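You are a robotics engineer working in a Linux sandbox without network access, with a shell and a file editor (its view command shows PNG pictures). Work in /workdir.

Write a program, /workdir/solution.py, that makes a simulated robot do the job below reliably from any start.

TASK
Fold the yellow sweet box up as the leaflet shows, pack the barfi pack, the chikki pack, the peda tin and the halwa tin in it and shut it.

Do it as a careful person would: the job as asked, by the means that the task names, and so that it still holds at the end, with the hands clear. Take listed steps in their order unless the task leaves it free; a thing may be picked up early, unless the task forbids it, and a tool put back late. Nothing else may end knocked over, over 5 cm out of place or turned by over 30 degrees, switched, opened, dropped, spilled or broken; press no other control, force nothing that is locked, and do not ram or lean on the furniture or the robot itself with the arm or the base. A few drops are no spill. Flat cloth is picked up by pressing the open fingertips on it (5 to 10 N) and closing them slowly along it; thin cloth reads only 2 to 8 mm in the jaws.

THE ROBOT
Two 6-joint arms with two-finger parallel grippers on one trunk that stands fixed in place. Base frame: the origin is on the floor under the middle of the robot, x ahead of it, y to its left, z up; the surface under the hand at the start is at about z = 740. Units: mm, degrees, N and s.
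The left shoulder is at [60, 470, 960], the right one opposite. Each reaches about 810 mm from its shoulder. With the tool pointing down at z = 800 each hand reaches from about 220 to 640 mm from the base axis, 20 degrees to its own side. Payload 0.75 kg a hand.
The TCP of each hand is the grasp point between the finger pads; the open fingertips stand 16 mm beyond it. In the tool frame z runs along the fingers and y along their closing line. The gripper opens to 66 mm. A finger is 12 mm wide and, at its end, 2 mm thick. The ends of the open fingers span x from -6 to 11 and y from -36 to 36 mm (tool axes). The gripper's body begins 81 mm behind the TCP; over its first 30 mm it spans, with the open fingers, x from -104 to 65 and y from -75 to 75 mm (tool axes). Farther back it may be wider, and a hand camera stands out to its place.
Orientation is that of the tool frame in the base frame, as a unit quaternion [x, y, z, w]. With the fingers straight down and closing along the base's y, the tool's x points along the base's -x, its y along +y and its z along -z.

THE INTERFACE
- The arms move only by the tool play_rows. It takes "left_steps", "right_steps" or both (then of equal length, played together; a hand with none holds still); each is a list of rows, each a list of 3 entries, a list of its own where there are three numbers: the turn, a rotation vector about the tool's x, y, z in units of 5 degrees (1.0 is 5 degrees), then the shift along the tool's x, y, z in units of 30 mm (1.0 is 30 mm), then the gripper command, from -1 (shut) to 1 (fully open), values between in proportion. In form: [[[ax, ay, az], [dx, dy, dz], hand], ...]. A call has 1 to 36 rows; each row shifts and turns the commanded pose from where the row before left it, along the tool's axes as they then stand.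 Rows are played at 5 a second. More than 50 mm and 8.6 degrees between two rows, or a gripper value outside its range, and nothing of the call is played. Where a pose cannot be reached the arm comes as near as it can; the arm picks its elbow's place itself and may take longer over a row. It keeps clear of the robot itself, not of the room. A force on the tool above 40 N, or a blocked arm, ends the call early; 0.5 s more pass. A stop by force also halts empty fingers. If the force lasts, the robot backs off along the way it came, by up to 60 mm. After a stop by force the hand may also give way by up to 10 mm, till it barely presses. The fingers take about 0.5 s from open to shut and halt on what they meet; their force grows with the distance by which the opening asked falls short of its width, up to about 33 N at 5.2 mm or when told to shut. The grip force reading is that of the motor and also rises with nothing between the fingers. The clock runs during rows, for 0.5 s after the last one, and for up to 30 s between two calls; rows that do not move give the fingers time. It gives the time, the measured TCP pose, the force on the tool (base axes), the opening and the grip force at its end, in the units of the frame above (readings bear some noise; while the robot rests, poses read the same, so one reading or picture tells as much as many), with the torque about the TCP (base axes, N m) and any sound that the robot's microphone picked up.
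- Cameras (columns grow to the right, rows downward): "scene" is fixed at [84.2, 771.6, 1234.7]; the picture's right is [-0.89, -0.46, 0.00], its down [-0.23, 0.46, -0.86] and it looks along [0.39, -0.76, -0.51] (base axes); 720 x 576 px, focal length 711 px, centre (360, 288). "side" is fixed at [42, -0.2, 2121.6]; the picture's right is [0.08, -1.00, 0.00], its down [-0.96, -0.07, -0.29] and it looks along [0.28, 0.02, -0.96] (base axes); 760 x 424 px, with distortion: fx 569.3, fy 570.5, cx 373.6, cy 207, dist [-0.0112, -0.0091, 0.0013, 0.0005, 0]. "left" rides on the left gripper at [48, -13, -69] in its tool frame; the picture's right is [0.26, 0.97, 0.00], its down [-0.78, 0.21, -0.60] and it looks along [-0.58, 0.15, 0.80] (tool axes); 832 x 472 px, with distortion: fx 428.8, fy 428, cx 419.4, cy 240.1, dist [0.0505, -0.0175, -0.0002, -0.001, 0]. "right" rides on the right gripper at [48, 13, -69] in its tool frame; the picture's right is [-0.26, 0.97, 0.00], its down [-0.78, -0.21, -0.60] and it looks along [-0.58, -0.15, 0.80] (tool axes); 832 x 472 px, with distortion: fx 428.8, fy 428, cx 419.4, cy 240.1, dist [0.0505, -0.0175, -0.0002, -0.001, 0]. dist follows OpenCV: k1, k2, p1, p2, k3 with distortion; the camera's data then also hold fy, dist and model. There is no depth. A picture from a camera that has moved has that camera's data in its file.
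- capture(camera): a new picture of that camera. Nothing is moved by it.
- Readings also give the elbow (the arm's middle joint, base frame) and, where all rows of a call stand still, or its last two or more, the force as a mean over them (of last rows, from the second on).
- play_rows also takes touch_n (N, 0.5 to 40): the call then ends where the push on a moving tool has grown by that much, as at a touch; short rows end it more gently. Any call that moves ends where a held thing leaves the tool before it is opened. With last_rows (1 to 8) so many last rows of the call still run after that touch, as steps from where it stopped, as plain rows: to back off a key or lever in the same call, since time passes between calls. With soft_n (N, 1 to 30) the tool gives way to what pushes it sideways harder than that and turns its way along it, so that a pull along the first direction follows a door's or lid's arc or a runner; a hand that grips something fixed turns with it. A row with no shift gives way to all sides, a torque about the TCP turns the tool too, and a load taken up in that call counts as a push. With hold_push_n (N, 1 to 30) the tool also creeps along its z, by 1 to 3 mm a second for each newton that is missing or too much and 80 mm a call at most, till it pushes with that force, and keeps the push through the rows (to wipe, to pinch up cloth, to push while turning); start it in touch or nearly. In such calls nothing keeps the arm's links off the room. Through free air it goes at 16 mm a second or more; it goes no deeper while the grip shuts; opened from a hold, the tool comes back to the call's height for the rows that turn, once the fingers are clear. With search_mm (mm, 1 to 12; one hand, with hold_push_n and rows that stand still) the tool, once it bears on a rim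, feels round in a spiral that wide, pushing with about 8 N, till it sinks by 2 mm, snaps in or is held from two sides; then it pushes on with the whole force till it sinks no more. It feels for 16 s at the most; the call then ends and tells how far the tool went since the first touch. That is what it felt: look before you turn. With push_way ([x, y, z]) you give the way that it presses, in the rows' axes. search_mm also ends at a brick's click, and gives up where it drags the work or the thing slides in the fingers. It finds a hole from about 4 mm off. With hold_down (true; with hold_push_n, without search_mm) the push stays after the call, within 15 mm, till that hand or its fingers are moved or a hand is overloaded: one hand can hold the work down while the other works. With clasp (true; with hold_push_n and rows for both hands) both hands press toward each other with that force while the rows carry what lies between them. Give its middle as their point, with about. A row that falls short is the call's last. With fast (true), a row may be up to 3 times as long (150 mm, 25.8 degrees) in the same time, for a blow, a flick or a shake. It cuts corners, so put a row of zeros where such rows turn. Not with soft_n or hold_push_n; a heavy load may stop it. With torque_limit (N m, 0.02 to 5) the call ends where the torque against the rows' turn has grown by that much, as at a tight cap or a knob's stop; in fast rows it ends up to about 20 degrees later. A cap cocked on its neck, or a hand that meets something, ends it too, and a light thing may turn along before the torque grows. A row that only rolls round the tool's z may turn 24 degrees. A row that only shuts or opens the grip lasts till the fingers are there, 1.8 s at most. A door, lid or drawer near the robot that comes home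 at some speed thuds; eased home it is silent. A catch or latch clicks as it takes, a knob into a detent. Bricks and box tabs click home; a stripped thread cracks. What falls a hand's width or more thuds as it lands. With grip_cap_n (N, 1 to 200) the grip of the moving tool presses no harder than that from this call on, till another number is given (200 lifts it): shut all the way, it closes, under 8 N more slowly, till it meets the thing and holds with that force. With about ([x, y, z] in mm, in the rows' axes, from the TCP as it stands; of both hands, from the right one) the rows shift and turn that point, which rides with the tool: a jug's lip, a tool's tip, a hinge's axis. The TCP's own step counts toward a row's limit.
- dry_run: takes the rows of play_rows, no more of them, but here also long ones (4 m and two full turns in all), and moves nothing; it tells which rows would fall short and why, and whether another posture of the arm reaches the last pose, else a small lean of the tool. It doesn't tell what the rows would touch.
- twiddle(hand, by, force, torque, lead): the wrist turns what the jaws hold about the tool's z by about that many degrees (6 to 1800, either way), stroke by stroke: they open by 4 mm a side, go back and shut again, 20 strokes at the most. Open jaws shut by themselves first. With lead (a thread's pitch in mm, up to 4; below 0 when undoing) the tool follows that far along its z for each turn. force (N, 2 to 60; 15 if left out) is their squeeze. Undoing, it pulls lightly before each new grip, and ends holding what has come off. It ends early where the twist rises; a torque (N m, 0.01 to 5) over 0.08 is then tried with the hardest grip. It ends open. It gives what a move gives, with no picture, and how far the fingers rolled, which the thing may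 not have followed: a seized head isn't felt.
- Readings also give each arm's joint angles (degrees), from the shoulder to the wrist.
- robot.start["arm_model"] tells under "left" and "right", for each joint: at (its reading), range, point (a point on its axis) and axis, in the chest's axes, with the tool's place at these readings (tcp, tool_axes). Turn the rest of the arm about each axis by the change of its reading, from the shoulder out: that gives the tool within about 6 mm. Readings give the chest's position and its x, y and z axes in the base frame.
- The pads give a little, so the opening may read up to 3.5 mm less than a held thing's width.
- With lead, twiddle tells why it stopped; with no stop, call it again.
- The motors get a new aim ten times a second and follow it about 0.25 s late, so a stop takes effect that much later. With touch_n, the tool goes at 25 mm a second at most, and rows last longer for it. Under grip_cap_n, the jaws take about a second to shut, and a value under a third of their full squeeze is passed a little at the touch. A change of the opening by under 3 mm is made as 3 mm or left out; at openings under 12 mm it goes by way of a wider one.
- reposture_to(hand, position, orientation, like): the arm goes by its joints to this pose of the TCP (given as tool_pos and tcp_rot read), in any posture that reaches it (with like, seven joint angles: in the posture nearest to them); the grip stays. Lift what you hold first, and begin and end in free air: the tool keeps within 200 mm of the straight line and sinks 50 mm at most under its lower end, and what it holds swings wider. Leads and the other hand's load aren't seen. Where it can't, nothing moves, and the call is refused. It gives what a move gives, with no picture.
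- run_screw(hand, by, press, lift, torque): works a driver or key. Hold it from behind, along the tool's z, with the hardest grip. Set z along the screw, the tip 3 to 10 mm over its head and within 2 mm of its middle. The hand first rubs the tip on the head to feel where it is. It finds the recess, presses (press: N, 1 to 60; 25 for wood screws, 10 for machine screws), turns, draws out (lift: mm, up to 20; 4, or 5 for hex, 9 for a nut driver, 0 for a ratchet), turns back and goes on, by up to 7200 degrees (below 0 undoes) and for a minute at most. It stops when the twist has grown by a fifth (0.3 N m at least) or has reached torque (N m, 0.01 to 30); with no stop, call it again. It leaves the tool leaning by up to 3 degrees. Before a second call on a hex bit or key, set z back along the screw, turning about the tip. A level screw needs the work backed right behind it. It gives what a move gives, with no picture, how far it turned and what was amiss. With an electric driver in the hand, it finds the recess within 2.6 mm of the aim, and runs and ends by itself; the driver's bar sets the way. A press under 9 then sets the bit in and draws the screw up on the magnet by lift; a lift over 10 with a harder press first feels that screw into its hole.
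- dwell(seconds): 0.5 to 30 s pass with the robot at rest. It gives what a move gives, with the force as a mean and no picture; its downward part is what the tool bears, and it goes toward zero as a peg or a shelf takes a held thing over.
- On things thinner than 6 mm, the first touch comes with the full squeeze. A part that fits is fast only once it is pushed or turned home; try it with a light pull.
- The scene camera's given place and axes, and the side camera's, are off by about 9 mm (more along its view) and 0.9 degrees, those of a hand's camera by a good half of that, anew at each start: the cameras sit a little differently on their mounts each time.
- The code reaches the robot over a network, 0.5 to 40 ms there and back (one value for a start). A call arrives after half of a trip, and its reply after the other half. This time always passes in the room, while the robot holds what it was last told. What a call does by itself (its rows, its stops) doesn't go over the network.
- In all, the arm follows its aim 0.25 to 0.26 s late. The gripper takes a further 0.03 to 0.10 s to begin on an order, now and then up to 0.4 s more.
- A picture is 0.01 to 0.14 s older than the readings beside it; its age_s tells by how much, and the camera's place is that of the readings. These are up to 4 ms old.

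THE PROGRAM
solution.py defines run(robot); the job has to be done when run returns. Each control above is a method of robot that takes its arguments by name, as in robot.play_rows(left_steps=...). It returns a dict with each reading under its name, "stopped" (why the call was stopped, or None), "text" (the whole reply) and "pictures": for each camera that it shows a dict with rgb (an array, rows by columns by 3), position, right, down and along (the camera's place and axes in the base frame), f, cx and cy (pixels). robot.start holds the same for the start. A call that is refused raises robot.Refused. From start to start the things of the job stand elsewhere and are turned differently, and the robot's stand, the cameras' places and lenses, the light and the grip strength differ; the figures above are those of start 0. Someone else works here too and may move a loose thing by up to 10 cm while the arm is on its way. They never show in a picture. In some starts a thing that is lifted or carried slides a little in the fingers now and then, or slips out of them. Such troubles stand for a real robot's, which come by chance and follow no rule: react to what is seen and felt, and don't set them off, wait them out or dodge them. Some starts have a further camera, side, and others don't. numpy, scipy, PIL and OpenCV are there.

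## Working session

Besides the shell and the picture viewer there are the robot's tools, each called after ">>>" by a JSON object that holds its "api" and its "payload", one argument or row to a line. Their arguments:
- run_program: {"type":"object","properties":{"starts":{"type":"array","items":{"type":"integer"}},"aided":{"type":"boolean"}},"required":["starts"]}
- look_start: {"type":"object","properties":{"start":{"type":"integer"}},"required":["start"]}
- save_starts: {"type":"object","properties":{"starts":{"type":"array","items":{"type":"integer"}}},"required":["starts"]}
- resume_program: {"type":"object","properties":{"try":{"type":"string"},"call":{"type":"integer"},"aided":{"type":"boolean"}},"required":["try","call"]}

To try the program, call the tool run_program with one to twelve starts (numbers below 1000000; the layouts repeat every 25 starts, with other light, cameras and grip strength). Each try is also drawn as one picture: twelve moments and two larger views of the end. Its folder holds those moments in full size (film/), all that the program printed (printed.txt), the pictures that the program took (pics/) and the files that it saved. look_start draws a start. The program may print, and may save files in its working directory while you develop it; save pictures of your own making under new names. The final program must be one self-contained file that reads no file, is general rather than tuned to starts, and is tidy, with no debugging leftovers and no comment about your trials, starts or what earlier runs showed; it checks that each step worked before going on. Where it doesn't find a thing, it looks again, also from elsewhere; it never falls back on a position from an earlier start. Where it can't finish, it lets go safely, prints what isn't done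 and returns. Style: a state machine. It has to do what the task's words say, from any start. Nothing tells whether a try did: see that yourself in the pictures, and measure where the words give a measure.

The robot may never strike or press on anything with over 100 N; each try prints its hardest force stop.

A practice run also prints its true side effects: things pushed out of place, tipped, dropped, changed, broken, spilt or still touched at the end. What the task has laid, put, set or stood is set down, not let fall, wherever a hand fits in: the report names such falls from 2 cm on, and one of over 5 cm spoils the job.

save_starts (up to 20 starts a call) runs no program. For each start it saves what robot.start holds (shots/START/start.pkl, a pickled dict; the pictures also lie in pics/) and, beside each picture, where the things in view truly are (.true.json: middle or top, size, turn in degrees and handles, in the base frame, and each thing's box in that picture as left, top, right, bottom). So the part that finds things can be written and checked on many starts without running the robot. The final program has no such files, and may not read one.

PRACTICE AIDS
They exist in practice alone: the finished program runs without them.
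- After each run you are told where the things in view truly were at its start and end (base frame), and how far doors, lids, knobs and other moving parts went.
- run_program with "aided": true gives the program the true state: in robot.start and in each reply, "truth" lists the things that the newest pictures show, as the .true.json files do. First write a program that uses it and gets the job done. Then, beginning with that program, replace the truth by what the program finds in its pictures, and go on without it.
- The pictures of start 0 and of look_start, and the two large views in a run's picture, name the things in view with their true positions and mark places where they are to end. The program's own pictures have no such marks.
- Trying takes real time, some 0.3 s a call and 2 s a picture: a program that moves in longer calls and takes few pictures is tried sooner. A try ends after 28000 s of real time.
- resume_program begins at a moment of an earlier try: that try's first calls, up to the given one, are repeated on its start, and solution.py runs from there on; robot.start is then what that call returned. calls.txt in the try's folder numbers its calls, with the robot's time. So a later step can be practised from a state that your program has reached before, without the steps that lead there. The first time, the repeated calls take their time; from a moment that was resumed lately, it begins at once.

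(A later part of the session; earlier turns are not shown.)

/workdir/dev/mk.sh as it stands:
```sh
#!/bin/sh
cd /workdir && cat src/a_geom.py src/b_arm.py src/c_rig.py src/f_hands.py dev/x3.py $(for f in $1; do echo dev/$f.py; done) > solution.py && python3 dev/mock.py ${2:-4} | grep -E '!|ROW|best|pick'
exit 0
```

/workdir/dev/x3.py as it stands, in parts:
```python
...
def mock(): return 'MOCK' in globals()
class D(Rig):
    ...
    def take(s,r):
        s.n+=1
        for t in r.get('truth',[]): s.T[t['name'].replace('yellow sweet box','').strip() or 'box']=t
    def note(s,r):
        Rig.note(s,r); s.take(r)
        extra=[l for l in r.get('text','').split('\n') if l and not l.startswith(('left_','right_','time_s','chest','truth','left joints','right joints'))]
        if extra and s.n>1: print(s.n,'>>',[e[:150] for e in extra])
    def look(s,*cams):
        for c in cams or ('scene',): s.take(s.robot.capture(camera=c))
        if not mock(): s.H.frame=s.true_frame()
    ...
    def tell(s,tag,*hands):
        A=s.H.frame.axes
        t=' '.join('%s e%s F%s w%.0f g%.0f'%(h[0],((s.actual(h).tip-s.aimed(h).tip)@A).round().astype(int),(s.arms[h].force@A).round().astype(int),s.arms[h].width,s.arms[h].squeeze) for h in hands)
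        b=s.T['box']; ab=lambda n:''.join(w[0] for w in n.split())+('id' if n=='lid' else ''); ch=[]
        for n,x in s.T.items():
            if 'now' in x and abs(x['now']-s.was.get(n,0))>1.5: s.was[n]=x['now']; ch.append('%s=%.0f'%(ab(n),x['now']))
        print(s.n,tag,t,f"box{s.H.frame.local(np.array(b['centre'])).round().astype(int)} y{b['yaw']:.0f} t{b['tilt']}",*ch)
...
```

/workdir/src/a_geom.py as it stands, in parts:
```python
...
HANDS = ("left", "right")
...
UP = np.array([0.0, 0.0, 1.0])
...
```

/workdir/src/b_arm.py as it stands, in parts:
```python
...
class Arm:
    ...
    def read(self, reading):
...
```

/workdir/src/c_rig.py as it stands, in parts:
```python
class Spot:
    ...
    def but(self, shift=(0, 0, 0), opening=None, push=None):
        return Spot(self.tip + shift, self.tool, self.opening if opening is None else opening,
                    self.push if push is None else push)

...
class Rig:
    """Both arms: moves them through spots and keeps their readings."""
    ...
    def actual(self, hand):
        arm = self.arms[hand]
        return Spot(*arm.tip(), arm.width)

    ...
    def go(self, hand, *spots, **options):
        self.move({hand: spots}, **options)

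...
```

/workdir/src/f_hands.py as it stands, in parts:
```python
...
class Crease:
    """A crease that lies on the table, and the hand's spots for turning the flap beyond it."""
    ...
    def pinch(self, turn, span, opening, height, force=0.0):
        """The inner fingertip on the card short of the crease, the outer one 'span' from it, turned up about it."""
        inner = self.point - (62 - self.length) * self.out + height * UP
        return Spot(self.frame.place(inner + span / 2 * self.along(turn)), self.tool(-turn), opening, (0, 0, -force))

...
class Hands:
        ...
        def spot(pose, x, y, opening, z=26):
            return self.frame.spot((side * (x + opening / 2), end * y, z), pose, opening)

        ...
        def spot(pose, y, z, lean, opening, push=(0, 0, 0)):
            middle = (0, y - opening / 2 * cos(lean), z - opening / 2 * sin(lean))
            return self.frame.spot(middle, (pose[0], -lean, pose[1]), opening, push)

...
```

```bash
cd /workdir; cat src/a_geom.py src/b_arm.py
```

```text
import numpy as np
import cv2
from scipy.spatial.transform import Rotation

TABLE = 740.0
HANDS = ("left", "right")
SIGN = {"left": -1, "right": 1}
DOWN = np.diag([-1.0, 1.0, -1.0])
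UP = np.array([0.0, 0.0, 1.0])
BENCH = 172.0           # the hands keep ahead of this x, clear of the robot's own stand


class Trouble(Exception):
    """The job cannot go on."""


class Stopped(Exception):
    """The robot broke off a move."""


# ---------------------------------------------------------------- geometry

def rot_y(a):
    c, s = cos(a), sin(a)
    return np.array([[c, 0, s], [0, 1, 0], [-s, 0, c]])


def rot_z(a):
    c, s = cos(a), sin(a)
    return np.array([[c, -s, 0], [s, c, 0], [0, 0, 1]])


def rot(vector):
    """Rotation matrix of a rotation vector in degrees."""
    return cv2.Rodrigues(np.radians(np.asarray(vector, float)))[0]


def rot_vector(matrix):
    return np.degrees(Rotation.from_matrix(matrix).as_rotvec())


def cos(a):
    return np.cos(np.radians(a))


def sin(a):
    return np.sin(np.radians(a))


def wrap(a):
    return (a + 180.0) % 360.0 - 180.0


def attitude(lean_x, lean_y, facing):
    """Fingers down, the body leaning towards +x and +y, the camera side at the bearing 'facing'."""
    return rot([-lean_y, lean_x, 0]) @ rot_z(facing - 180.0) @ DOWN


# ---------------------------------------------------------------- arms

UPPER, FORE, TO_TCP, TO_TIP = 305.94, 300.0, 199.7, 215.7
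STIFFNESS = np.array([130.0, 250.0, 230.0, 35.0, 80.0, 15.0])       # N m per radian

# The hand as boxes (low and high corner) in tool axes, from the point between the fingertips.
HAND_BOXES = np.array([[(-30, -75, -122), (24, 75, -92)],           # rail
                       [(20, -28, -102), (66, 28, -74)],            # camera
                       [(-104, -28, -156), (-30, 28, -104)],        # housing
                       [(-33, -33, -245), (33, 33, -122)]], float)  # motor and wrist
# A finger's sections: distance from its end, half width, inner and outer face.
FINGER = np.array([(0, 6, 0, 2), (20, 12, 2, 11), (40, 18, 3.5, 21), (55, 25, 5, 26), (70, 30, 6, 29), (92, 24, 8, 29)], float)


def finger_points(opening, side, sections=FINGER):
    return np.array([(x * half, side * (opening / 2 + y), -back) for back, half, inner, outer in sections
                     for x in (-1, 1) for y in (inner, outer)])


def hand_points(opening):
    """Points spread over the hand's outside, in tool axes."""
    points = [finger_points(opening, -1), finger_points(opening, 1)]
    for low, high in HAND_BOXES:
        grid = [np.linspace(a, b, int((b - a) / 30) + 2) for a, b in zip(low, high)]
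        points.append(np.stack(np.meshgrid(*grid), -1).reshape(-1, 3))
    return np.vstack(points)


def distance_to_hand(points, tip, tool, opening):
    """Distance of each point from a hand at that pose; 0 or less inside it."""
    p = (points - tip) @ tool
    middle, half = HAND_BOXES.mean(1), (HAND_BOXES[:, 1] - HAND_BOXES[:, 0]) / 2
    gaps = np.abs(p[:, None] - middle) - half
    body = (np.linalg.norm(np.maximum(gaps, 0), axis=2) + np.minimum(gaps.max(2), 0)).min(1)
    back, across = -p[:, 2], np.abs(p[:, 1]) - opening / 2
    width, inner, outer = (np.interp(back, FINGER[:, 0], FINGER[:, k]) for k in (1, 2, 3))
    gaps = np.c_[np.abs(p[:, 0]) - width, np.maximum(inner - across, across - outer), np.maximum(-back, back - 92)]
    return np.minimum(body, np.linalg.norm(np.maximum(gaps, 0), axis=1) + np.minimum(gaps.max(1), 0))


def shoulder(hand):
    return np.array([60.0, -470.0 * SIGN[hand], 960.0])


def forward(hand, q):
    """Wrist point, tool axes, elbow point and joint axes at the joint angles q."""
    s = SIGN[hand]
    waist = rot_z(s * q[0])
    elbow = shoulder(hand) + waist @ rot_y(q[1]) @ [60.0, 0, 300.0]
    fore = waist @ rot_y(q[1] + q[2])
    rolled = fore @ rot_z(s * q[3])
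    tool = rolled @ rot_y(q[4]) @ rot_z(s * q[5])
    axes = np.array([[0, 0, s], waist[:, 1], waist[:, 1], s * fore[:, 2], rolled[:, 1], s * tool[:, 2]])
    return elbow + FORE * fore[:, 2], tool, elbow, axes


def inverse(hand, wrist, tool, near=None):
    """Joint angles for a wrist point and tool axes; a point too far off is pulled into reach."""
    s = SIGN[hand]
    d = wrist - shoulder(hand)
    length = np.linalg.norm(d)
    bearing, slope = np.degrees(np.arctan2(d[1], d[0])), np.degrees(np.arccos(d[2] / length))
    length = np.clip(length, 60.0, UPPER + FORE - 0.5)
    upper = slope - np.degrees(np.arccos((UPPER ** 2 + length ** 2 - FORE ** 2) / (2 * UPPER * length)))
    fore = slope + np.degrees(np.arccos((FORE ** 2 + length ** 2 - UPPER ** 2) / (2 * FORE * length)))
    w = (rot_z(bearing) @ rot_y(fore)).T @ tool
    q = np.array([s * bearing, upper - 11.31, fore - upper + 11.31,
                  s * np.degrees(np.arctan2(w[1, 2], w[0, 2])),
                  np.degrees(np.arccos(np.clip(w[2, 2], -1, 1))),
                  s * np.degrees(np.arctan2(w[2, 1], -w[2, 0]))])
    if near is not None:
        other = np.r_[q[:3], wrap(q[3] + 180), -q[4], wrap(q[5] + 180)]
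        if np.abs(other - near).sum() < np.abs(q - near).sum():
            return other
    return q


def joint_room(q):
    """How far the joints are from their ends, from the stretched arm and from the straight wrist."""
    return min(2 * (68 - q[1]), q[2] - 28, 168 - abs(q[3]), 1.5 * (q[4] - 10), 1.5 * (120 - q[4]), 1.5 * (170 - abs(q[5])))


def gravity_torque(hand, q):
    wrist, tool, elbow, axes = forward(hand, q)
    top = shoulder(hand)
    moments = [0.8 * (elbow - top) / 2 + 0.7 * ((elbow + wrist) / 2 - top) + wrist + 90 * tool[:, 2] - top,
               0.7 * (wrist - elbow) / 2 + wrist + 90 * tool[:, 2] - elbow, 90 * tool[:, 2], 90 * tool[:, 2]]
    return np.array([0.0] + [9.81e-3 * (m[0] * a[1] - m[1] * a[0]) for m, a in zip(moments, axes[1:5])] + [0.0])


class Arm:
    """One arm: what it reads, where it truly is, and the rows that bring its fingertips to a pose."""

    def __init__(self, hand, reading):
        self.hand = hand
        self.errors = np.zeros(16)      # joint offsets (6), camera shift (3) and turn (3), sag (4)
        self.lead_up = np.array([0.17, 0.45, 0.55, 0.1, 0.0, 0.15])
        self.lead_down = np.array([-0.08, -1.08, -0.12, -0.15, -0.33, -0.2])
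        self.going_up = np.zeros(6, bool)
        self.run = np.zeros(6)          # how far each joint has gone since it last turned back
        self.opening = reading[hand + "_width"]
        self.lost = False               # the robot has changed the commanded pose by itself
        self.read(reading)
        self.adopt()

    def read(self, reading):
        listed = np.array(reading[self.hand + "_joint angles"], float)[[0, 1, 3, 4, 5, 6]]
        self.read_tool = Rotation.from_quat(reading[self.hand + "_tcp_rot"]).as_matrix()
        self.read_tcp = np.array(reading[self.hand + "_tool_pos"], float)
        self.q = listed
        self.width = reading[self.hand + "_width"]
        self.squeeze = reading[self.hand + "_gripper_force"]
        self.force = np.array(reading[self.hand + "_wrist_force"], float)

    def adopt(self):
        """Take the pose as it is read for the commanded one, as the robot does after a stop."""
        self.commanded = (self.read_tcp, self.read_tool)
        self.aim, self.push = self.q.copy(), np.zeros(3)

    def deviation(self, q, errors=None):
        errors = self.errors if errors is None else errors
        return errors[:6] + np.r_[0, errors[12:16], 0] * gravity_torque(self.hand, q)

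    def tip(self, q=None):
        """True place of the point between the fingertips, and the true tool axes."""
        q = self.q if q is None else q
        wrist, tool, _, _ = forward(self.hand, q + self.deviation(q))
        return wrist + TO_TIP * tool[:, 2], tool

    def joints_for(self, tip, tool, near=None):
        true = inverse(self.hand, tip - TO_TIP * tool[:, 2], tool, near)
        return true - self.deviation(true - self.errors[:6])

    def strain(self, q, force):
        """How far the soft joints must be commanded past q for the fingertips to push with that force."""
        wrist, tool, elbow, axes = forward(self.hand, q)
        levers = wrist + TO_TIP * tool[:, 2] - np.array([shoulder(self.hand)] * 2 + [elbow] + [wrist] * 3)
        return np.degrees(np.cross(axes, levers) @ force / 1000 / STIFFNESS)

    def row(self, q, opening, push):
        """The row that takes the joints on to q, leading each by what its friction holds it back."""
        strain = self.strain(q, push)
        change = np.where(np.abs(q - self.aim) > 0.03, q - self.aim, strain - self.strain(q, self.push))
        going_up = np.where(np.abs(change) > 0.03, change > 0, self.going_up)
        self.run = np.where(going_up == self.going_up, self.run, 0) + np.abs(q - self.aim)
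        self.going_up = going_up
        lead = np.where(going_up, self.lead_up, self.lead_down) + strain
        lead[1] -= 0.12 * (gravity_torque(self.hand, q)[1] - 6.5)
        self.push = push
        wrist, tool, _, _ = forward(self.hand, q + lead)
        old_tcp, old_tool = self.commanded
        shift, turn = old_tool.T @ (wrist + TO_TCP * tool[:, 2] - old_tcp), rot_vector(old_tool.T @ tool)
        part = 1 / max(1.0, np.linalg.norm(shift) / 49, np.linalg.norm(turn) / 8.5)
        self.commanded = (old_tcp + old_tool @ shift * part, old_tool @ rot(turn * part))
        self.aim, self.opening = q, opening
        return [(turn * part / 5).tolist(), (shift * part / 30).tolist(), float(np.clip(opening / 33.0 - 1, -1, 1))]

    def learn(self, gain):
        """After a move through free air, correct the leads by what the joints have missed."""
        miss = np.clip(self.aim - self.q, -1.0, 1.0) * np.where(self.run > 1.5, gain, 0.0)
        self.lead_up = self.lead_up + miss * np.where(self.going_up, 1.0, 0.6)
        self.lead_down = self.lead_down + miss * np.where(self.going_up, 0.6, 1.0)
```

```bash
cd /workdir; cat src/c_rig.py src/f_hands.py
```

```text
class Spot:
    """Where a hand is to be: the point between its fingertips, its axes, its opening and its push (N)."""

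    def __init__(self, tip, tool, opening, push=(0.0, 0.0, 0.0)):
        self.tip, self.tool, self.opening = np.asarray(tip, float), tool, float(opening)
        self.push = np.asarray(push, float)

    def but(self, shift=(0, 0, 0), opening=None, push=None):
        return Spot(self.tip + shift, self.tool, self.opening if opening is None else opening,
                    self.push if push is None else push)

    def towards(self, end, part):
        turn = rot_vector(self.tool.T @ end.tool)
        return Spot(self.tip + (end.tip - self.tip) * part, self.tool @ rot(turn * part),
                    self.opening + (end.opening - self.opening) * part, self.push + (end.push - self.push) * part)

    def rows_to(self, end, step):
        turn = np.linalg.norm(rot_vector(self.tool.T @ end.tool))
        return int(max(np.linalg.norm(end.tip - self.tip) / step, turn / 5, np.linalg.norm(end.push - self.push) / 8,
                       abs(end.opening - self.opening) / 25)) + 1

    def points(self):
        return self.tip + hand_points(self.opening) @ self.tool.T

    def distance(self, points):
        return distance_to_hand(points, self.tip, self.tool, self.opening).min()


class Rig:
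    """Both arms: moves them through spots and keeps their readings."""

    def __init__(self, robot):
        self.robot = robot
        self.reply = robot.start
        self.arms = {hand: Arm(hand, robot.start) for hand in HANDS}

    def aimed(self, hand):
        arm = self.arms[hand]
        return Spot(*arm.tip(arm.aim), arm.opening, arm.push)

    def actual(self, hand):
        arm = self.arms[hand]
        return Spot(*arm.tip(), arm.width)

    def line_steps(self, paths, step):
        """Joint angles, opening and push, row by row, for hands that pass through their spots in time together."""
        spots = {hand: [self.aimed(hand)] + list(path) for hand, path in paths.items()}
        steps = {hand: [] for hand in paths}
        for k in range(max(len(path) for path in paths.values())):
            legs = {hand: (path[min(k, len(path) - 1)], path[min(k + 1, len(path) - 1)]) for hand, path in spots.items()}
            count = max(start.rows_to(end, step) for start, end in legs.values())
            for hand, (start, end) in legs.items():
                arm = self.arms[hand]
                for i in range(1, count + 1):
                    spot = start.towards(end, i / count)
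                    q = arm.joints_for(spot.tip, spot.tool, steps[hand][-1][0] if steps[hand] else arm.aim)
                    steps[hand].append((q, spot.opening, spot.push))
        return steps

    def joint_steps(self, hand, spot):
        arm = self.arms[hand]
        change = arm.joints_for(spot.tip, spot.tool) - arm.aim
        count = int(max(np.linalg.norm(spot.tip - self.aimed(hand).tip) / 30, np.abs(change[3:]).sum() / 7,
                        np.abs(change[:3]).sum() / 4)) + 1
        return [(arm.aim + change * i / count, spot.opening, spot.push) for i in range(1, count + 1)]

    def play(self, steps, free=False, **options):
        count = max(len(path) for path in steps.values()) + 1
        for first in range(0, count, 36):
            rows = {hand + "_steps": [self.arms[hand].row(*path[min(i, len(path) - 1)])
                                      for i in range(first, min(count, first + 36))] for hand, path in steps.items()}
            self.note(self.robot.play_rows(**rows, **options))
            if self.reply["stopped"] or "out of reach" in self.reply["text"]:
                for arm in self.arms.values():
                    arm.adopt()
                    arm.lost = True
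                raise Stopped(self.reply["stopped"] or "a pose was out of reach")
        for hand in steps:
            if free and not self.arms[hand].lost:
                self.arms[hand].learn(0.3)

    def move(self, paths, step=20.0, free=False, **options):
        self.play(self.line_steps(paths, step), free, **options)

    def go(self, hand, *spots, **options):
        self.move({hand: spots}, **options)

    def rise(self, hand, height):
        """Stop pushing, then go straight up until the fingertips are that high above the table."""
        spot = self.aimed(hand).but(push=(0, 0, 0))
        if spot.tip[2] < TABLE + height - 5:
            self.go(hand, spot, spot.but(UP * (TABLE + height - spot.tip[2])))

    def travel(self, spots):
        """Through free air, joint by joint."""
        self.play({hand: self.joint_steps(hand, spot) for hand, spot in spots.items()}, free=True)
        for hand in spots:
            arm = self.arms[hand]
            if arm.lost:
                tcp, tool = arm.commanded
                self.note(self.robot.reposture_to(hand=hand, position=tcp.tolist(),
                                                  orientation=Rotation.from_matrix(tool).as_quat().tolist()))
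                arm.lost = False

    def room(self, hand, spots, others=()):
        """The least that the spots leave to the joints' ends, the table, the stand and the other hand."""
        arm, least = self.arms[hand], np.inf
        for spot in spots:
            points = spot.points()
            least = min(least, joint_room(arm.joints_for(spot.tip, spot.tool)), points[48:, 2].min() - TABLE - 8,
                        points[:, 0].min() - BENCH, *(spot.distance(body) - 5 for body in others))
        return least

    def choose(self, hand, spots_for, choices, others=None):
        """The earliest of the choices whose spots leave ample room, else the one that leaves most."""
        others = [self.aimed(other(hand)).points()] if others is None else others
        best = (-np.inf, None)
        for choice in choices:
            room = self.room(hand, spots_for(choice), others)
            if room > best[0]:
                best = (room, choice)
            if room > 12:
                break
        return best[1]

    def wait(self, seconds):
        self.note(self.robot.dwell(seconds=seconds))

    def note(self, reply):
        self.reply = reply
        for arm in self.arms.values():
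            arm.read(reply)


class Frame:
    """The box's frame on the table: x across it away from the robot, y towards the lid, z up."""

    def __init__(self, x, y, yaw, lid_side):
        self.origin = np.array([x, y, TABLE])
        self.yaw, self.lid_side = yaw, lid_side
        self.axes = rot_z(yaw) @ np.diag([1.0, lid_side, 1.0])

    def place(self, points):
        return self.origin + np.asarray(points, float) @ self.axes.T

    def local(self, points):
        return (points - self.origin) @ self.axes

    def tool(self, lean_x, lean_y, facing):
        return rot_z(self.yaw) @ attitude(lean_x, lean_y * self.lid_side, facing * self.lid_side)

    def spot(self, point, pose, opening=0.0, push=(0, 0, 0)):
        return Spot(self.place(point), self.tool(*pose), opening, self.axes @ push)


# ---------------------------------------------------------------- handwork

class Crease:
    """A crease that lies on the table, and the hand's spots for turning the flap beyond it."""

    def __init__(self, frame, point, out, length):
        self.frame, self.length = frame, length
        self.point, self.out = np.array([*point, 0.0]), np.array([*out, 0.0])
        self.slant, self.facing = 0, 0

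    def poses(self, slants):
        """Slants along the crease, with either facing that closes the fingers across it."""
        return [(slant, facing) for slant in slants for facing in ((270, 90) if self.out[0] else (180, 0))]

    def posed(self, pose):
        self.slant, self.facing = pose
        return self

    def tool(self, lean):
        frame = self.frame
        slant = (0, self.slant) if self.out[0] else (self.slant, 0)
        return rot(frame.axes @ np.cross(UP, self.out) * frame.lid_side * lean) @ frame.tool(*slant, self.facing)

    def along(self, angle):
        return cos(angle) * self.out + sin(angle) * UP

    def pinch(self, turn, span, opening, height, force=0.0):
        """The inner fingertip on the card short of the crease, the outer one 'span' from it, turned up about it."""
        inner = self.point - (62 - self.length) * self.out + height * UP
        return Spot(self.frame.place(inner + span / 2 * self.along(turn)), self.tool(-turn), opening, (0, 0, -force))

    def behind(self, angle, radius, lean, opening=66.0, press=0.0, drive=0.0, deeper=0.0):
        """The outer fingertip behind the flap at that angle, pressing towards the crease and driving it on."""
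        frame, tool = self.frame, self.tool(lean)
        radial, normal = self.along(angle), self.along(angle + 90)
        finger = frame.place(self.point + 1.5 * UP + radius * radial - 1.5 * normal) + deeper * tool[:, 2]
        across = tool[:, 1] * np.sign(tool[:, 1] @ frame.axes @ self.out)
        return Spot(finger - opening / 2 * across, tool, opening, frame.axes @ (drive * normal - press * radial))


class Hands:
    """What the two hands do to the box. 'front' is the hand on the front wall's side, 'back' the other."""

    def __init__(self, rig, frame):
        self.rig, self.frame = rig, frame
        self.front, self.back = ("right", "left") if frame.lid_side > 0 else ("left", "right")

    def end(self, hand):
        return 1 if hand == self.back else -1

    def approach(self, hand, spot, height=85.0):
        """Over the box to above the spot, and down to it."""
        rig = self.rig
        rig.rise(hand, height)
        rig.travel({hand: spot.but(UP * max(0.0, TABLE + height - spot.tip[2]), push=(0, 0, 0))})
        if spot.tip[2] < TABLE + height:
            rig.go(hand, spot, free=True)

    def park(self, hand):
        end = self.end(hand)
        self.approach(hand, Spot((390, end * self.frame.lid_side * 210, TABLE + 130), DOWN, self.rig.arms[hand].opening))

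    def hold(self, hand, x, y, force=17.0, leans=(28, 34, 22, 40)):
        """Press the card down on the table with the shut fingers, leaning out of the other hand's way."""
        rig, end = self.rig, self.end(hand)
        poses = [(0, end * lean, facing) for lean in leans for facing in (180 + 90 * end, 180 - 90 * end)]
        pose = rig.choose(hand, lambda pose: [self.frame.spot((x, y, z), pose) for z in (3, 85)], poses, [])
        self.approach(hand, self.frame.spot((x, y, 13), pose))
        rig.go(hand, self.frame.spot((x, y, 3), pose), self.frame.spot((x, y, 3), pose, push=(0, 0, -force)), step=5)

    def drag(self, goal):
        """Slide the flat blank to the goal with the fingertips of both hands."""
        rig, start = self.rig, self.frame
        holds = {self.back: ((0, 150), (0, 12, 90)), self.front: ((0, -60), (0, -15, 270))}

        def spots(frame, hand, height, push=(0, 0, 0)):
            return frame.spot((*holds[hand][0], height), holds[hand][1]).but(push=push)

        rig.travel({hand: spots(start, hand, 60) for hand in HANDS})
        rig.move({hand: [spots(start, hand, 13)] for hand in HANDS}, free=True)
        rig.move({hand: [spots(start, hand, 3), spots(start, hand, 3, -9 * UP)] for hand in HANDS}, 5)
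        paths = {}
        for hand in HANDS:
            height = rig.actual(hand).tip[2] - TABLE
            way = spots(goal, hand, 0).tip - spots(start, hand, 0).tip
            push = 3.5 * way / max(np.linalg.norm(way), 1.0) - 5 * UP
            paths[hand] = [spots(start, hand, height, push), spots(goal, hand, height, push)]
        rig.move(paths, 8)
        rig.move({hand: [rig.actual(hand).but(UP * z, opening=0) for z in (0, 15, 70)] for hand in HANDS}, 15)

    def prise(self, hand, crease):
        """Raise a flat flap: pinch its edge against the card beside the crease and turn the hand."""
        rig, arm = self.rig, self.rig.arms[hand]
        inside, tilt, top, force = 62 - crease.length, 3.0, 45.0, 21.0
        crease.posed(rig.choose(hand, lambda pose: [crease.posed(pose).pinch(turn, 66, 66, 3) for turn in (-6, 20, top)],
                                crease.poses((0, -5, 5, -10, 10, -15, 15, -20, 20))))
        self.approach(hand, crease.pinch(-tilt, 66, 66, 14))
        rig.go(hand, crease.pinch(-tilt, 66, 66, 3), crease.pinch(-tilt, 66, 66, 3, force), step=5)
        height = rig.actual(hand).tip[2] - TABLE + 2.2
        rig.go(hand, crease.pinch(-tilt, 66, 44, height, force), grip_cap_n=10)
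        steps, q = [], arm.aim
        for turn in np.r_[1.5, 4.5, np.arange(9.5, top + tilt, 7)] - tilt:
            span = inside * cos(turn) + np.sqrt(crease.length ** 2 - (inside * sin(turn)) ** 2)
            spot = crease.pinch(turn, span + 4 * max(0, 1 - (turn + tilt) / 15), 44, height, force)
            q = arm.joints_for(spot.tip, spot.tool, q)
            steps.append((q, spot.opening, spot.push))
        rig.play({hand: steps})
        rig.go(hand, crease.pinch(turn, 66, 66, height, 5), crease.pinch(turn, 66, 66, height + 12),
               crease.pinch(turn / 2, 66, 66, height + 35), crease.pinch(0, 66, 66, height + 70), grip_cap_n=200)

    def push_up(self, hand, crease, angle, slants, radius):
        """Get a finger behind a flap that stands at that angle, and push it upright."""
        rig, length = self.rig, crease.length
        depth = min(length * sin(angle) - 1, 22)
        crease.posed(rig.choose(hand, lambda pose: [crease.posed(pose).behind(angle, length + 8, 8, deeper=depth),
                                                    crease.behind(90, radius, 5, 40), crease.behind(135, radius, 15, 40)],
                                crease.poses(slants)))
        self.approach(hand, crease.behind(angle, length + 9, 8, deeper=depth - 7))
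        rig.go(hand, crease.behind(angle, length + 8, 8, deeper=depth).but(push=-2 * UP), step=8)
        rig.go(hand, crease.behind(angle, length, 8, press=6, deeper=depth),
               crease.behind(angle + 10, length, 8, press=6, drive=2, deeper=depth),
               crease.behind(max(40, angle + 12), length, 8, press=6, drive=4, deeper=depth + 2),
               crease.behind(max(55, angle + 14), length, 8, press=3, drive=4, deeper=depth + 4),
               crease.behind(max(70, angle + 16), radius, 5, 50, drive=4), step=8)

    def fold(self, hand, crease, angle, to, slants, seconds=8):
        """Push a flap over to the angle 'to' and keep it there, so that the crease sets."""
        rig, radius = self.rig, crease.length - 14
        self.push_up(hand, crease, angle, slants, radius)
        rig.go(hand, *[crease.behind(a, radius, 5 if a < 130 else 15, 40 if a < 150 else 20, drive=4)
                       for a in (*range(95, to, 20), to)], step=8)
        rig.wait(seconds)
        away = crease.behind(0.5 * to, radius + 8, 5)
        rig.go(hand, *[crease.behind(a, radius + 2, 5, 40) for a in range(to - 25, 100, -25)],
               crease.behind(0.5 * to + 15, radius + 4, 5), away, away.but(45 * UP), step=12)

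    def fold_ear(self, side, end):
        """Brace the side from within, sweep its ear round and pinch it flat against the side."""
        rig = self.rig
        hand = self.back if end > 0 else self.front

        def spot(pose, x, y, opening, z=26):
            return self.frame.spot((side * (x + opening / 2), end * y, z), pose, opening)

        self.hold(other(hand), side * 60, -end * 45, 16)
        poses = [(lean_x, end * lean_y, facing) for lean_y in (10, 16, 22, 28, 34) for lean_x in (0, -side * 8) for facing in (270, 90)]
        pose = rig.choose(hand, lambda pose: [spot(pose, 108, 110, 0), spot(pose, 42, 60, 64), spot(pose, 77, 36, 12)], poses)
        self.approach(hand, spot(pose, 108, 110, 0))
        rig.go(hand, spot(pose, 80, 112, 24), spot(pose, 58, 102, 48), spot(pose, 44, 82, 62), spot(pose, 42, 60, 64),
               spot(pose, 46, 38, 58), spot(pose, 66, 36, 32), spot(pose, 77, 36, 12), step=8)
        rig.go(hand, spot(pose, 52, 42, 56), spot(pose, 44, 50, 64), spot(pose, 44, 50, 64, 90), step=10)

    def roll(self):
        """Push the inner wall over the ears with one finger, and pinch it home against the other."""
        rig, hand = self.rig, self.front

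        def spot(pose, y, z, lean, opening, push=(0, 0, 0)):
            middle = (0, y - opening / 2 * cos(lean), z - opening / 2 * sin(lean))
            return self.frame.spot(middle, (pose[0], -lean, pose[1]), opening, push)

        def path(pose):
            return [spot(pose, -160, 58, 22, 48), spot(pose, -105, 72, 22, 48, (0, 2, 0)),
                    spot(pose, -72, 88, 22, 48, (0, 4, 0)), spot(pose, -50, 84, 22, 48, (0, 4, -2)),
                    spot(pose, -36, 70, 22, 48, (0, 3, -4)), spot(pose, -31, 57, 22, 46, (0, 0, -4)),
                    spot(pose, -33, 42, 14, 41, (0, 0, -4)), spot(pose, -42, 29, 6, 32, (0, 0, -3)),
                    spot(pose, -54, 22, 0, 20), spot(pose, -63, 21, 0, 10)]

        pose = rig.choose(hand, path, [(slant, facing) for slant in (0, 8, -8) for facing in (180, 0)])
        spots = path(pose)
        self.approach(hand, spots[0], 110)
        for k in (3, 6, 8, 10):
            rig.go(hand, *spots[k - (2 if k in (3, 8, 10) else 3):k], step=7)
            rig.tell('roll %d' % k, hand)
        rig.go(hand, spots[-1].but(opening=0), grip_cap_n=25)
        rig.tell('pinch', hand)
        rig.go(hand, spots[-1].but(opening=40), spots[-1].but(70 * UP, 40), grip_cap_n=200)
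        rig.tell('off', hand)
```

```bash
cd /workdir; cat dev/x3.py dev/e12.py dev/mock.py
```

```text
import pickle, sys, os
np.set_printoptions(precision=1, suppress=True, linewidth=200)
CAL={4:{'left':[-1.05,-0.74,0.38,3.42,-1.08,-1.04,8.62,5.92,-3.16,-0.62,-0.27,-0.02,0.05,0.14,-0.31,-0.44],'right':[0.06,1.54,-1.31,-1.58,0.94,-3.14,4.66,3.91,-8.03,0.04,-0.38,-0.09,-0.07,0.14,-0.44,0.05]}}
L,R='left','right'
def mock(): return 'MOCK' in globals()
class D(Rig):
    def __init__(s,robot):
        Rig.__init__(s,robot); s.T={}; s.was={}; s.n=0; s.note(robot.start); s.n=0; s.H=None
        for h in HANDS: s.arms[h].errors=np.array(CAL[4][h])
        f=None
        if 'RESUME' in globals():
            st=pickle.load(open(RESUME,'rb'))
            for h in HANDS: s.arms[h].__dict__.update(st[0][h])
            s.T=dict(st[1]) if mock() else dict(st[1],**s.T); s.n=st[2]
        s.H=Hands(s,s.true_frame())
    def true_frame(s):
        b=s.T['box']; return Frame(b['centre'][0],b['centre'][1],b['yaw'],1)
    def save(s,name):
        pickle.dump(({h:a.__dict__ for h,a in s.arms.items()},s.T,s.n),open(name+'.pkl','wb')); print('saved',name,'after call',s.n)
    def take(s,r):
        s.n+=1
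        for t in r.get('truth',[]): s.T[t['name'].replace('yellow sweet box','').strip() or 'box']=t
    def note(s,r):
        Rig.note(s,r); s.take(r)
        extra=[l for l in r.get('text','').split('\n') if l and not l.startswith(('left_','right_','time_s','chest','truth','left joints','right joints'))]
        if extra and s.n>1: print(s.n,'>>',[e[:150] for e in extra])
    def look(s,*cams):
        for c in cams or ('scene',): s.take(s.robot.capture(camera=c))
        if not mock(): s.H.frame=s.true_frame()
    def now(s,n,d=15): return s.T.get(n,{'now':d})['now'] if not mock() else d
    def play(s,steps,free=False,**o):
        d=zmin=mg=xmin=1e9
        for i in range(max(len(p) for p in steps.values())):
            T={}
            for h,a in s.arms.items():
                q,op,_=steps[h][min(i,len(steps[h])-1)] if h in steps else (a.aim,a.opening,0)
                T[h]=Spot(*a.tip(q),op); mg=min(mg,joint_room(q))
            for h,g in (HANDS,HANDS[::-1]):
                X=T[h].points(); d=min(d,T[g].distance(X)); zmin=min(zmin,X[48:,2].min()-TABLE); xmin=min(xmin,X[:,0].min())
        if d<8 or zmin<8 or mg<0 or xmin<172: print('  !call %d hands %.0f table %.0f margin %.0f x %.0f'%(s.n+1,d,zmin,mg,xmin),sys._getframe(2).f_code.co_name,sys._getframe(3).f_code.co_name)
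        Rig.play(s,steps,free and not mock(),**o)
        if mock():
            for h in steps: s.arms[h].q=s.arms[h].aim.copy()
    def tell(s,tag,*hands):
        A=s.H.frame.axes
        t=' '.join('%s e%s F%s w%.0f g%.0f'%(h[0],((s.actual(h).tip-s.aimed(h).tip)@A).round().astype(int),(s.arms[h].force@A).round().astype(int),s.arms[h].width,s.arms[h].squeeze) for h in hands)
        b=s.T['box']; ab=lambda n:''.join(w[0] for w in n.split())+('id' if n=='lid' else ''); ch=[]
        for n,x in s.T.items():
            if 'now' in x and abs(x['now']-s.was.get(n,0))>1.5: s.was[n]=x['now']; ch.append('%s=%.0f'%(ab(n),x['now']))
        print(s.n,tag,t,f"box{s.H.frame.local(np.array(b['centre'])).round().astype(int)} y{b['yaw']:.0f} t{b['tilt']}",*ch)
    def prise(s,h,name,*a):
        for k in range(4):
            s.H.prise(h,Crease(s.H.frame,*a)); s.look(); s.tell('prised')
            if sum(s.now(n) for n in name.split(','))>12: break
def run(robot):
    m=D(robot); H=m.H
    goal=Frame(388,-70,0,1); H.drag(goal); H.frame=goal; m.tell('dragged'); H.park(L); m.look()
    m.prise(R,'right side',(81.6,-45),(1,0),51); m.prise(R,'left side',(-81.6,-45),(-1,0),51)
    H.park(R); H.hold(L,0,45)
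    for sx,name in ((-1,'left side'),(1,'right side')):
        H.fold(R,Crease(H.frame,(sx*81.6,-25),(sx,0),51),m.now(name),135,(-10,-15,-20,-25)); m.tell(name,R)
    m.save('sides')
    for sx,sy in ((1,-1),(-1,-1),(-1,1),(1,1)):
        if sx==sy*-1: H.park(L); H.park(R); m.look()
        H.fold_ear(sx,sy); m.tell('ear')
    H.park(L); H.park(R); m.look(); m.save('ears')
    m.prise(R,'inner wall,wall top',(0,-125.5),(0,-1),51.5)
    H.hold(L,0,55,leans=(34,28))
    a=(m.now('wall top')+m.now('inner wall',5))/2+m.now('front wall',0)
    c=Crease(H.frame,(0,-71.6),(0,-1),104); H.push_up(R,c,a,(0,8,-8),45); m.tell('up',R)
    m.go(R,c.behind(92,42,5,50,drive=5),step=8); m.wait(5); m.tell('90',R)
    m.go(R,c.behind(60,60,8),c.behind(45,90,8),c.behind(45,90,8).but(55*UP),step=12); m.tell('rest',R); m.save('front')
    H.roll(); H.park(R); H.park(L); m.look(); m.tell('end'); m.save('rolled')
"""Offline stand-in that only follows rows; used to check reach and clearance before a real try."""
import sys, pickle, json, glob, numpy as np, os
from scipy.spatial.transform import Rotation as Rot
class Mock:
    class Refused(Exception): pass
    def __init__(s,st,G):
        s.G=G; s.start=pickle.load(open(f'/workdir/shots/{st}/start.pkl','rb')); T={}
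        for f in glob.glob(f'/workdir/shots/{st}/pics/*.true.json'):
            for t in json.load(open(f))['things']: T[t['name']]=t
        s.start['truth']=list(T.values()); s.r=dict(s.start)
        s.cmd={h:(np.array(s.r[h+'_tool_pos']),Rot.from_quat(s.r[h+'_tcp_rot']).as_matrix()) for h in('left','right')}
    def play_rows(s,left_steps=None,right_steps=None,**kw):
        s.r=dict(s.r,text='',truth=[],stopped=None)
        for h,rows in (('left',left_steps),('right',right_steps)):
            p,R=s.cmd[h]
            for a,d,g in rows or []:
                if np.linalg.norm(a)*5>8.6 and not (np.linalg.norm(a[:2])<1e-3) or np.linalg.norm(d)*30>50: print('ROW TOO LONG',h,a,d)
                p=p+R@np.array(d)*30; R=R@Rot.from_rotvec(np.radians(a)*5).as_matrix(); s.r[h+'_width']=33*(g+1)
            s.cmd[h]=p,R; q=s.G['inverse'](h,p-199.7*R[:,2],R)
            s.r[h+'_tool_pos']=p; s.r[h+'_tcp_rot']=Rot.from_matrix(R).as_quat(); s.r[h+'_joint angles']=np.insert(q,2,0)
        return s.r
    def dwell(s,seconds): return s.r
    def capture(s,camera): return {'truth':[],'pictures':{}}
if __name__=='__main__':
    os.chdir('/tmp'); G={}; exec(open('/workdir/solution.py').read(),G); G['MOCK']=True; G['run'](Mock(int(sys.argv[1]),G))
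```

```bash
cd /workdir; python3 - <<'E'
p='src/a_geom.py'; s=open(p).read()
s=s.replace('''# ---------------------------------------------------------------- geometry
''','''def other(hand):
    return HANDS[1 - HANDS.index(hand)]


# ---------------------------------------------------------------- geometry
''')
open(p,'w').write(s)
E
dev/mk.sh "e12"; cat dev/mont.py
```

```text
  !call 55 hands 4 table 46 margin 20 x 373 go rise
  !call 56 hands 3 table 128 margin 31 x 253 approach hold
  !call 63 hands 4 table 46 margin 30 x 237 go rise
  !call 64 hands 7 table 132 margin 45 x 237 approach park
  !call 74 hands 4 table 46 margin 19 x 237 go rise
  !call 75 hands 2 table 128 margin 33 x 237 approach hold
import cv2, numpy as np, sys
def mont(ims,cols,out,scale=1.0,labels=None):
    ims=[cv2.resize(i,None,fx=scale,fy=scale,interpolation=cv2.INTER_AREA if scale<1 else cv2.INTER_CUBIC) for i in ims]
    H=max(i.shape[0] for i in ims); W=max(i.shape[1] for i in ims)
    rows=(len(ims)+cols-1)//cols
    M=np.zeros((rows*H,cols*W,3),np.uint8)
    for k,i in enumerate(ims):
        i=np.ascontiguousarray(i)
        if labels: cv2.putText(i,str(labels[k]),(4,18),0,0.6,(0,0,255),2)
        M[k//cols*H:k//cols*H+i.shape[0],k%cols*W:k%cols*W+i.shape[1]]=i
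    cv2.imwrite(out,M)
if __name__=='__main__':
    fs=sys.argv[4:]
    mont([cv2.imread(f) for f in fs],int(sys.argv[2]),sys.argv[1],float(sys.argv[3]),[f.split('/')[-1][:-4] for f in fs])
```

View /workdir/start0/pics/000_scene.png

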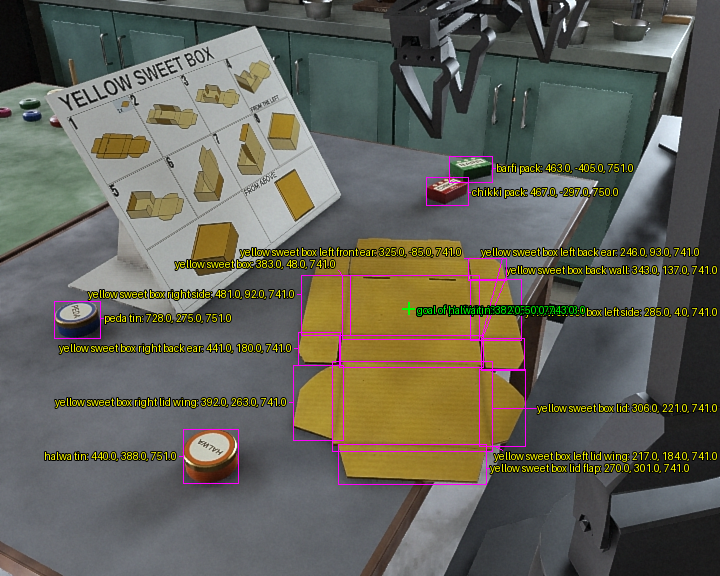

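```bash
cd /workdir; python3 - <<'E'
p='src/f_hands.py'; s=open(p).read()
s=s.replace("spot(pose, 44, 50, 64), spot(pose, 44, 50, 64, 90), step=10)","spot(pose, 44, 50, 64), spot(pose, 44, 50, 64, 80),\n               spot(pose, 10, 100, 64, 95), step=12)")
open(p,'w').write(s)
E
dev/mk.sh "e12"
```

```text
(no output)
```

>>> {"api": "run_program", "payload": {
  "starts": [4],
  "aided": true
}}

```text
start 4: the program crashed; ended at 62 s after 31 calls; force stops 1, the hardest at 40 N; side effects: none; picture: runs/031_start4/film.png
truly, at the start (base frame, mm): yellow sweet box middle [381.0, -28.0, 741.0], turned 13.0 degrees; barfi pack middle [377.0, -422.0, 751.0], turned -134.0 degrees; yellow sweet box inside top [381.0, -26.0, 743.0], turned 13.0 degrees; chikki pack middle [495.0, -452.0, 750.0], turned -146.0 degrees; peda tin middle [536.0, 279.0, 751.0], turned -115.0 degrees; halwa tin middle [580.0, 379.0, 751.0], turned -88.0 degrees; yellow sweet box lid middle [338.0, 157.0, 741.0], turned to -0.0 degrees (shut 90.0, open 0.0); yellow sweet box back wall middle [359.0, 67.0, 741.0], turned to -0.0 degrees (shut 90.0, open 0.0); yellow sweet box left lid wing middle [243.0, 137.0, 741.0], turned to 0.0 degrees (shut 90.0, open 0.0); yellow sweet box left front ear middle [300.0, -147.0, 741.0], turned to -0.0 degrees (shut 90.0, open 0.0); yellow sweet box left back ear middle [255.0, 42.0, 741.0], turned to 0.0 degrees (shut 90.0, open 0.0); yellow sweet box lid flap middle [318.0, 242.0, 741.0], turned to 0.0 degrees (shut 90.0, open 0.0); yellow sweet box front wall middle [404.0, -122.0, 741.0], turned to -0.0 degrees (shut 90.0, open 0.0); yellow sweet box right lid wing middle [431.0, 182.0, 741.0], turned to 0.0 degrees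 (shut 90.0, open 0.0); yellow sweet box wall top middle [410.0, -150.0, 741.0], turned to -0.0 degrees (shut 90.0, open 0.0); yellow sweet box inner wall middle [417.0, -178.0, 741.0], turned to -0.0 degrees (shut 90.0, open 0.0)
truly, at the end (base frame, mm): yellow sweet box middle [380.0, -68.0, 741.0], turned -2.0 degrees; barfi pack middle [377.0, -422.0, 751.0], turned -134.0 degrees; yellow sweet box inside top [380.0, -67.0, 743.0], turned -2.0 degrees; chikki pack middle [495.0, -452.0, 750.0], turned -146.0 degrees; peda tin middle [536.0, 279.0, 751.0], turned -115.0 degrees; halwa tin middle [580.0, 379.0, 751.0], turned -88.0 degrees; yellow sweet box left side middle [275.0, -65.0, 752.0], turned to 24.3 degrees (shut 90.0, open 0.0); yellow sweet box left front ear middle [273.0, -163.0, 752.0], turned to 0.1 degrees (shut 90.0, open 0.0); yellow sweet box front wall middle [377.0, -166.0, 742.0], turned to 0.5 degrees (shut 90.0, open 0.0); yellow sweet box wall top middle [377.0, -194.0, 742.0], turned to 0.0 degrees (shut 90.0, open 0.0); yellow sweet box inner wall middle [376.0, -223.0, 742.0], turned to 0.0 degrees (shut 90.0, open 0.0); yellow sweet box left back ear middle [278.0, 31.0, 752.0], turned to 0.2 degrees (shut 90.0, open 0.0); yellow sweet box lid flap middle [388.0, 208.0, 742.0], turned to 0.3 degrees (shut 90.0, open 0.0); yellow sweet box lid middle [385.0, 121.0, 742.0], turned to -0.0 degrees (shut 90.0, open 0.0); yellow sweet box back wall middle [383.0, 29.0, 742.0], turned to -0.0 degrees (shut 90.0, open 0.0); yellow sweet box right lid wing middle [482.0, 121.0, 742.0], turned to 0.2 degrees (shut 90.0, open 0.0)
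truly, parts that move: yellow sweet box lid turns from 90 (shut) to 0 (open) degrees: -0 at the start, -0 to -0 on the way, -0 at the end; yellow sweet box back wall turns from 90 (shut) to 0 (open) degrees: -0 at the start, -0 to -0 on the way, -0 at the end; yellow sweet box left lid wing turns from 90 (shut) to 0 (open) degrees: 0 at the start, 0 to 0.2 on the way, 0.2 at the end; yellow sweet box left front ear turns from 90 (shut) to 0 (open) degrees: -0 at the start, -0 to 0.1 on the way, 0.1 at the end; yellow sweet box left back ear turns from 90 (shut) to 0 (open) degrees: 0 at the start, 0 to 0.2 on the way, 0.2 at the end; yellow sweet box lid flap turns from 90 (shut) to 0 (open) degrees: 0 at the start, 0 to 0.3 on the way, 0.3 at the end; yellow sweet box front wall turns from 90 (shut) to 0 (open) degrees: -0 at the start, -0 to 0.5 on the way, 0.5 at the end; yellow sweet box right lid wing turns from 90 (shut) to 0 (open) degrees: 0 at the start, 0 to 0.2 on the way, 0.2 at the end
5 dragged  box[-1  3  2] y4 t0
16 prised  box[0 0 2] y2 t0
24 prised  box[0 0 1] y-2 t0 rs=18
31 >> ['stops so far: 1, the hardest at 40 N', 'stopped in row 1 (right hand): the force on the tool passed its limit at 40 N (the readings are from after the stop); the commanded pose is now the me']
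Traceback (most recent call last):
  File "solution.py", line 619, in run
    m.prise(R,'right side',(81.6,-45),(1,0),51); m.prise(R,'left side',(-81.6,-45),(-1,0),51)
                                                 ~~~~~~~^^^^^^^^^^^^^^^^^^^^^^^^^^^^^^^^^^^^^
  File "solution.py", line 614, in prise
    s.H.prise(h,Crease(s.H.frame,*a)); s.look(); s.tell('prised')
    ~~~~~~~~~^^^^^^^^^^^^^^^^^^^^^^^^
  File "solution.py", line 489, in prise
    rig.go(hand, crease.pinch(turn, 66, 66, height, 5), crease.pinch(turn, 66, 66, height + 12),
    ~~~~~~^^^^^^^^^^^^^^^^^^^^^^^^^^^^^^^^^^^^^^^^^^^^^^^^^^^^^^^^^^^^^^^^^^^^^^^^^^^^^^^^^^^^^^
  File "solution.py", line 312, in go
    self.move({hand: spots}, **options)
    ~~~~~~~~~^^^^^^^^^^^^^^^^^^^^^^^^^^
  File "solution.py", line 309, in move
    self.play(self.line_steps(paths, step), free, **options)
    ~~~~~~~~~^^^^^^^^^^^^^^^^^^^^^^^^^^^^^^^^^^^^^^^^^^^^^^^
  File "solution.py", line 602, in play
    Rig.play(s,steps,free and not mock(),**o)
    ~~~~~~~~^^^^^^^^^^^^^^^^^^^^^^^^^^^^^^^^^
  File "solution.py", line 303, in play
    raise Stopped(self.reply["stopped"] or "a pose was out of reach")
<run_path>.Stopped: stopped in row 1 (right hand): the force on the tool passed its limit at 40 N (the readings are from after the stop); the commanded pose is now the measured one
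```

```bash
cd /workdir; ls runs/031_start4; cut -c1-260 runs/031_start4/calls.txt | tail -22
```

```text
calls.txt
film
film.png
pics
printed.txt
solution.py
10 24.3 s play_rows
11 25.8 s play_rows
12 27.8 s play_rows
13 28.7 s play_rows
14 31.0 s play_rows
15 34.6 s play_rows
16 34.6 s capture
17 35.7 s play_rows
18 37.0 s play_rows
19 38.6 s play_rows
20 40.5 s play_rows
21 41.4 s play_rows
22 44.0 s play_rows
23 47.5 s play_rows
24 47.5 s capture
25 48.7 s play_rows
26 54.2 s play_rows
27 55.8 s play_rows
28 57.7 s play_rows
29 58.6 s play_rows
30 60.9 s play_rows
31 61.7 s play_rows
```

```bash
cd /workdir; python3 - <<'E'
p='dev/x3.py'; s=open(p).read()
s=s.replace("""        Rig.note(s,r); s.take(r)
""","""        Rig.note(s,r); s.take(r)
        if not mock(): open('log.txt','a').write('%d %s %s\\n'%(s.n,[sys._getframe(k).f_code.co_name for k in range(3,7) if s.n>1 and len(__import__('inspect').stack(0))>k],' '.join('%s F%s w%.0f g%.0f'%(h[0],a.force.round().astype(int),a.width,a.squeeze) for h,a in s.arms.items())))
""")
s=s.replace("""            s.H.prise(h,Crease(s.H.frame,*a)); s.look(); s.tell('prised')
""","""            try: s.H.prise(h,Crease(s.H.frame,*a))
            except Stopped: s.free(h)
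            s.look(); s.tell('prised')
""")
s=s.replace("""    def prise(s,h""","""    def free(s,h):
        a=s.actual(h); s.go(h,a.but(UP*8,66),a.but(UP*70,66),grip_cap_n=200)
    def prise(s,h""")
open(p,'w').write(s)
p='src/f_hands.py'; s=open(p).read()
s=s.replace("rig.go(hand, crease.pinch(turn, 66, 66, height, 5), crease.pinch(turn, 66, 66, height + 12),","rig.go(hand, crease.pinch(turn, span, 44, height, 8), crease.pinch(turn, 66, 66, height + 2), crease.pinch(turn, 66, 66, height + 12),")
open(p,'w').write(s)
E
dev/mk.sh "e12"
```

```text
(no output)
```

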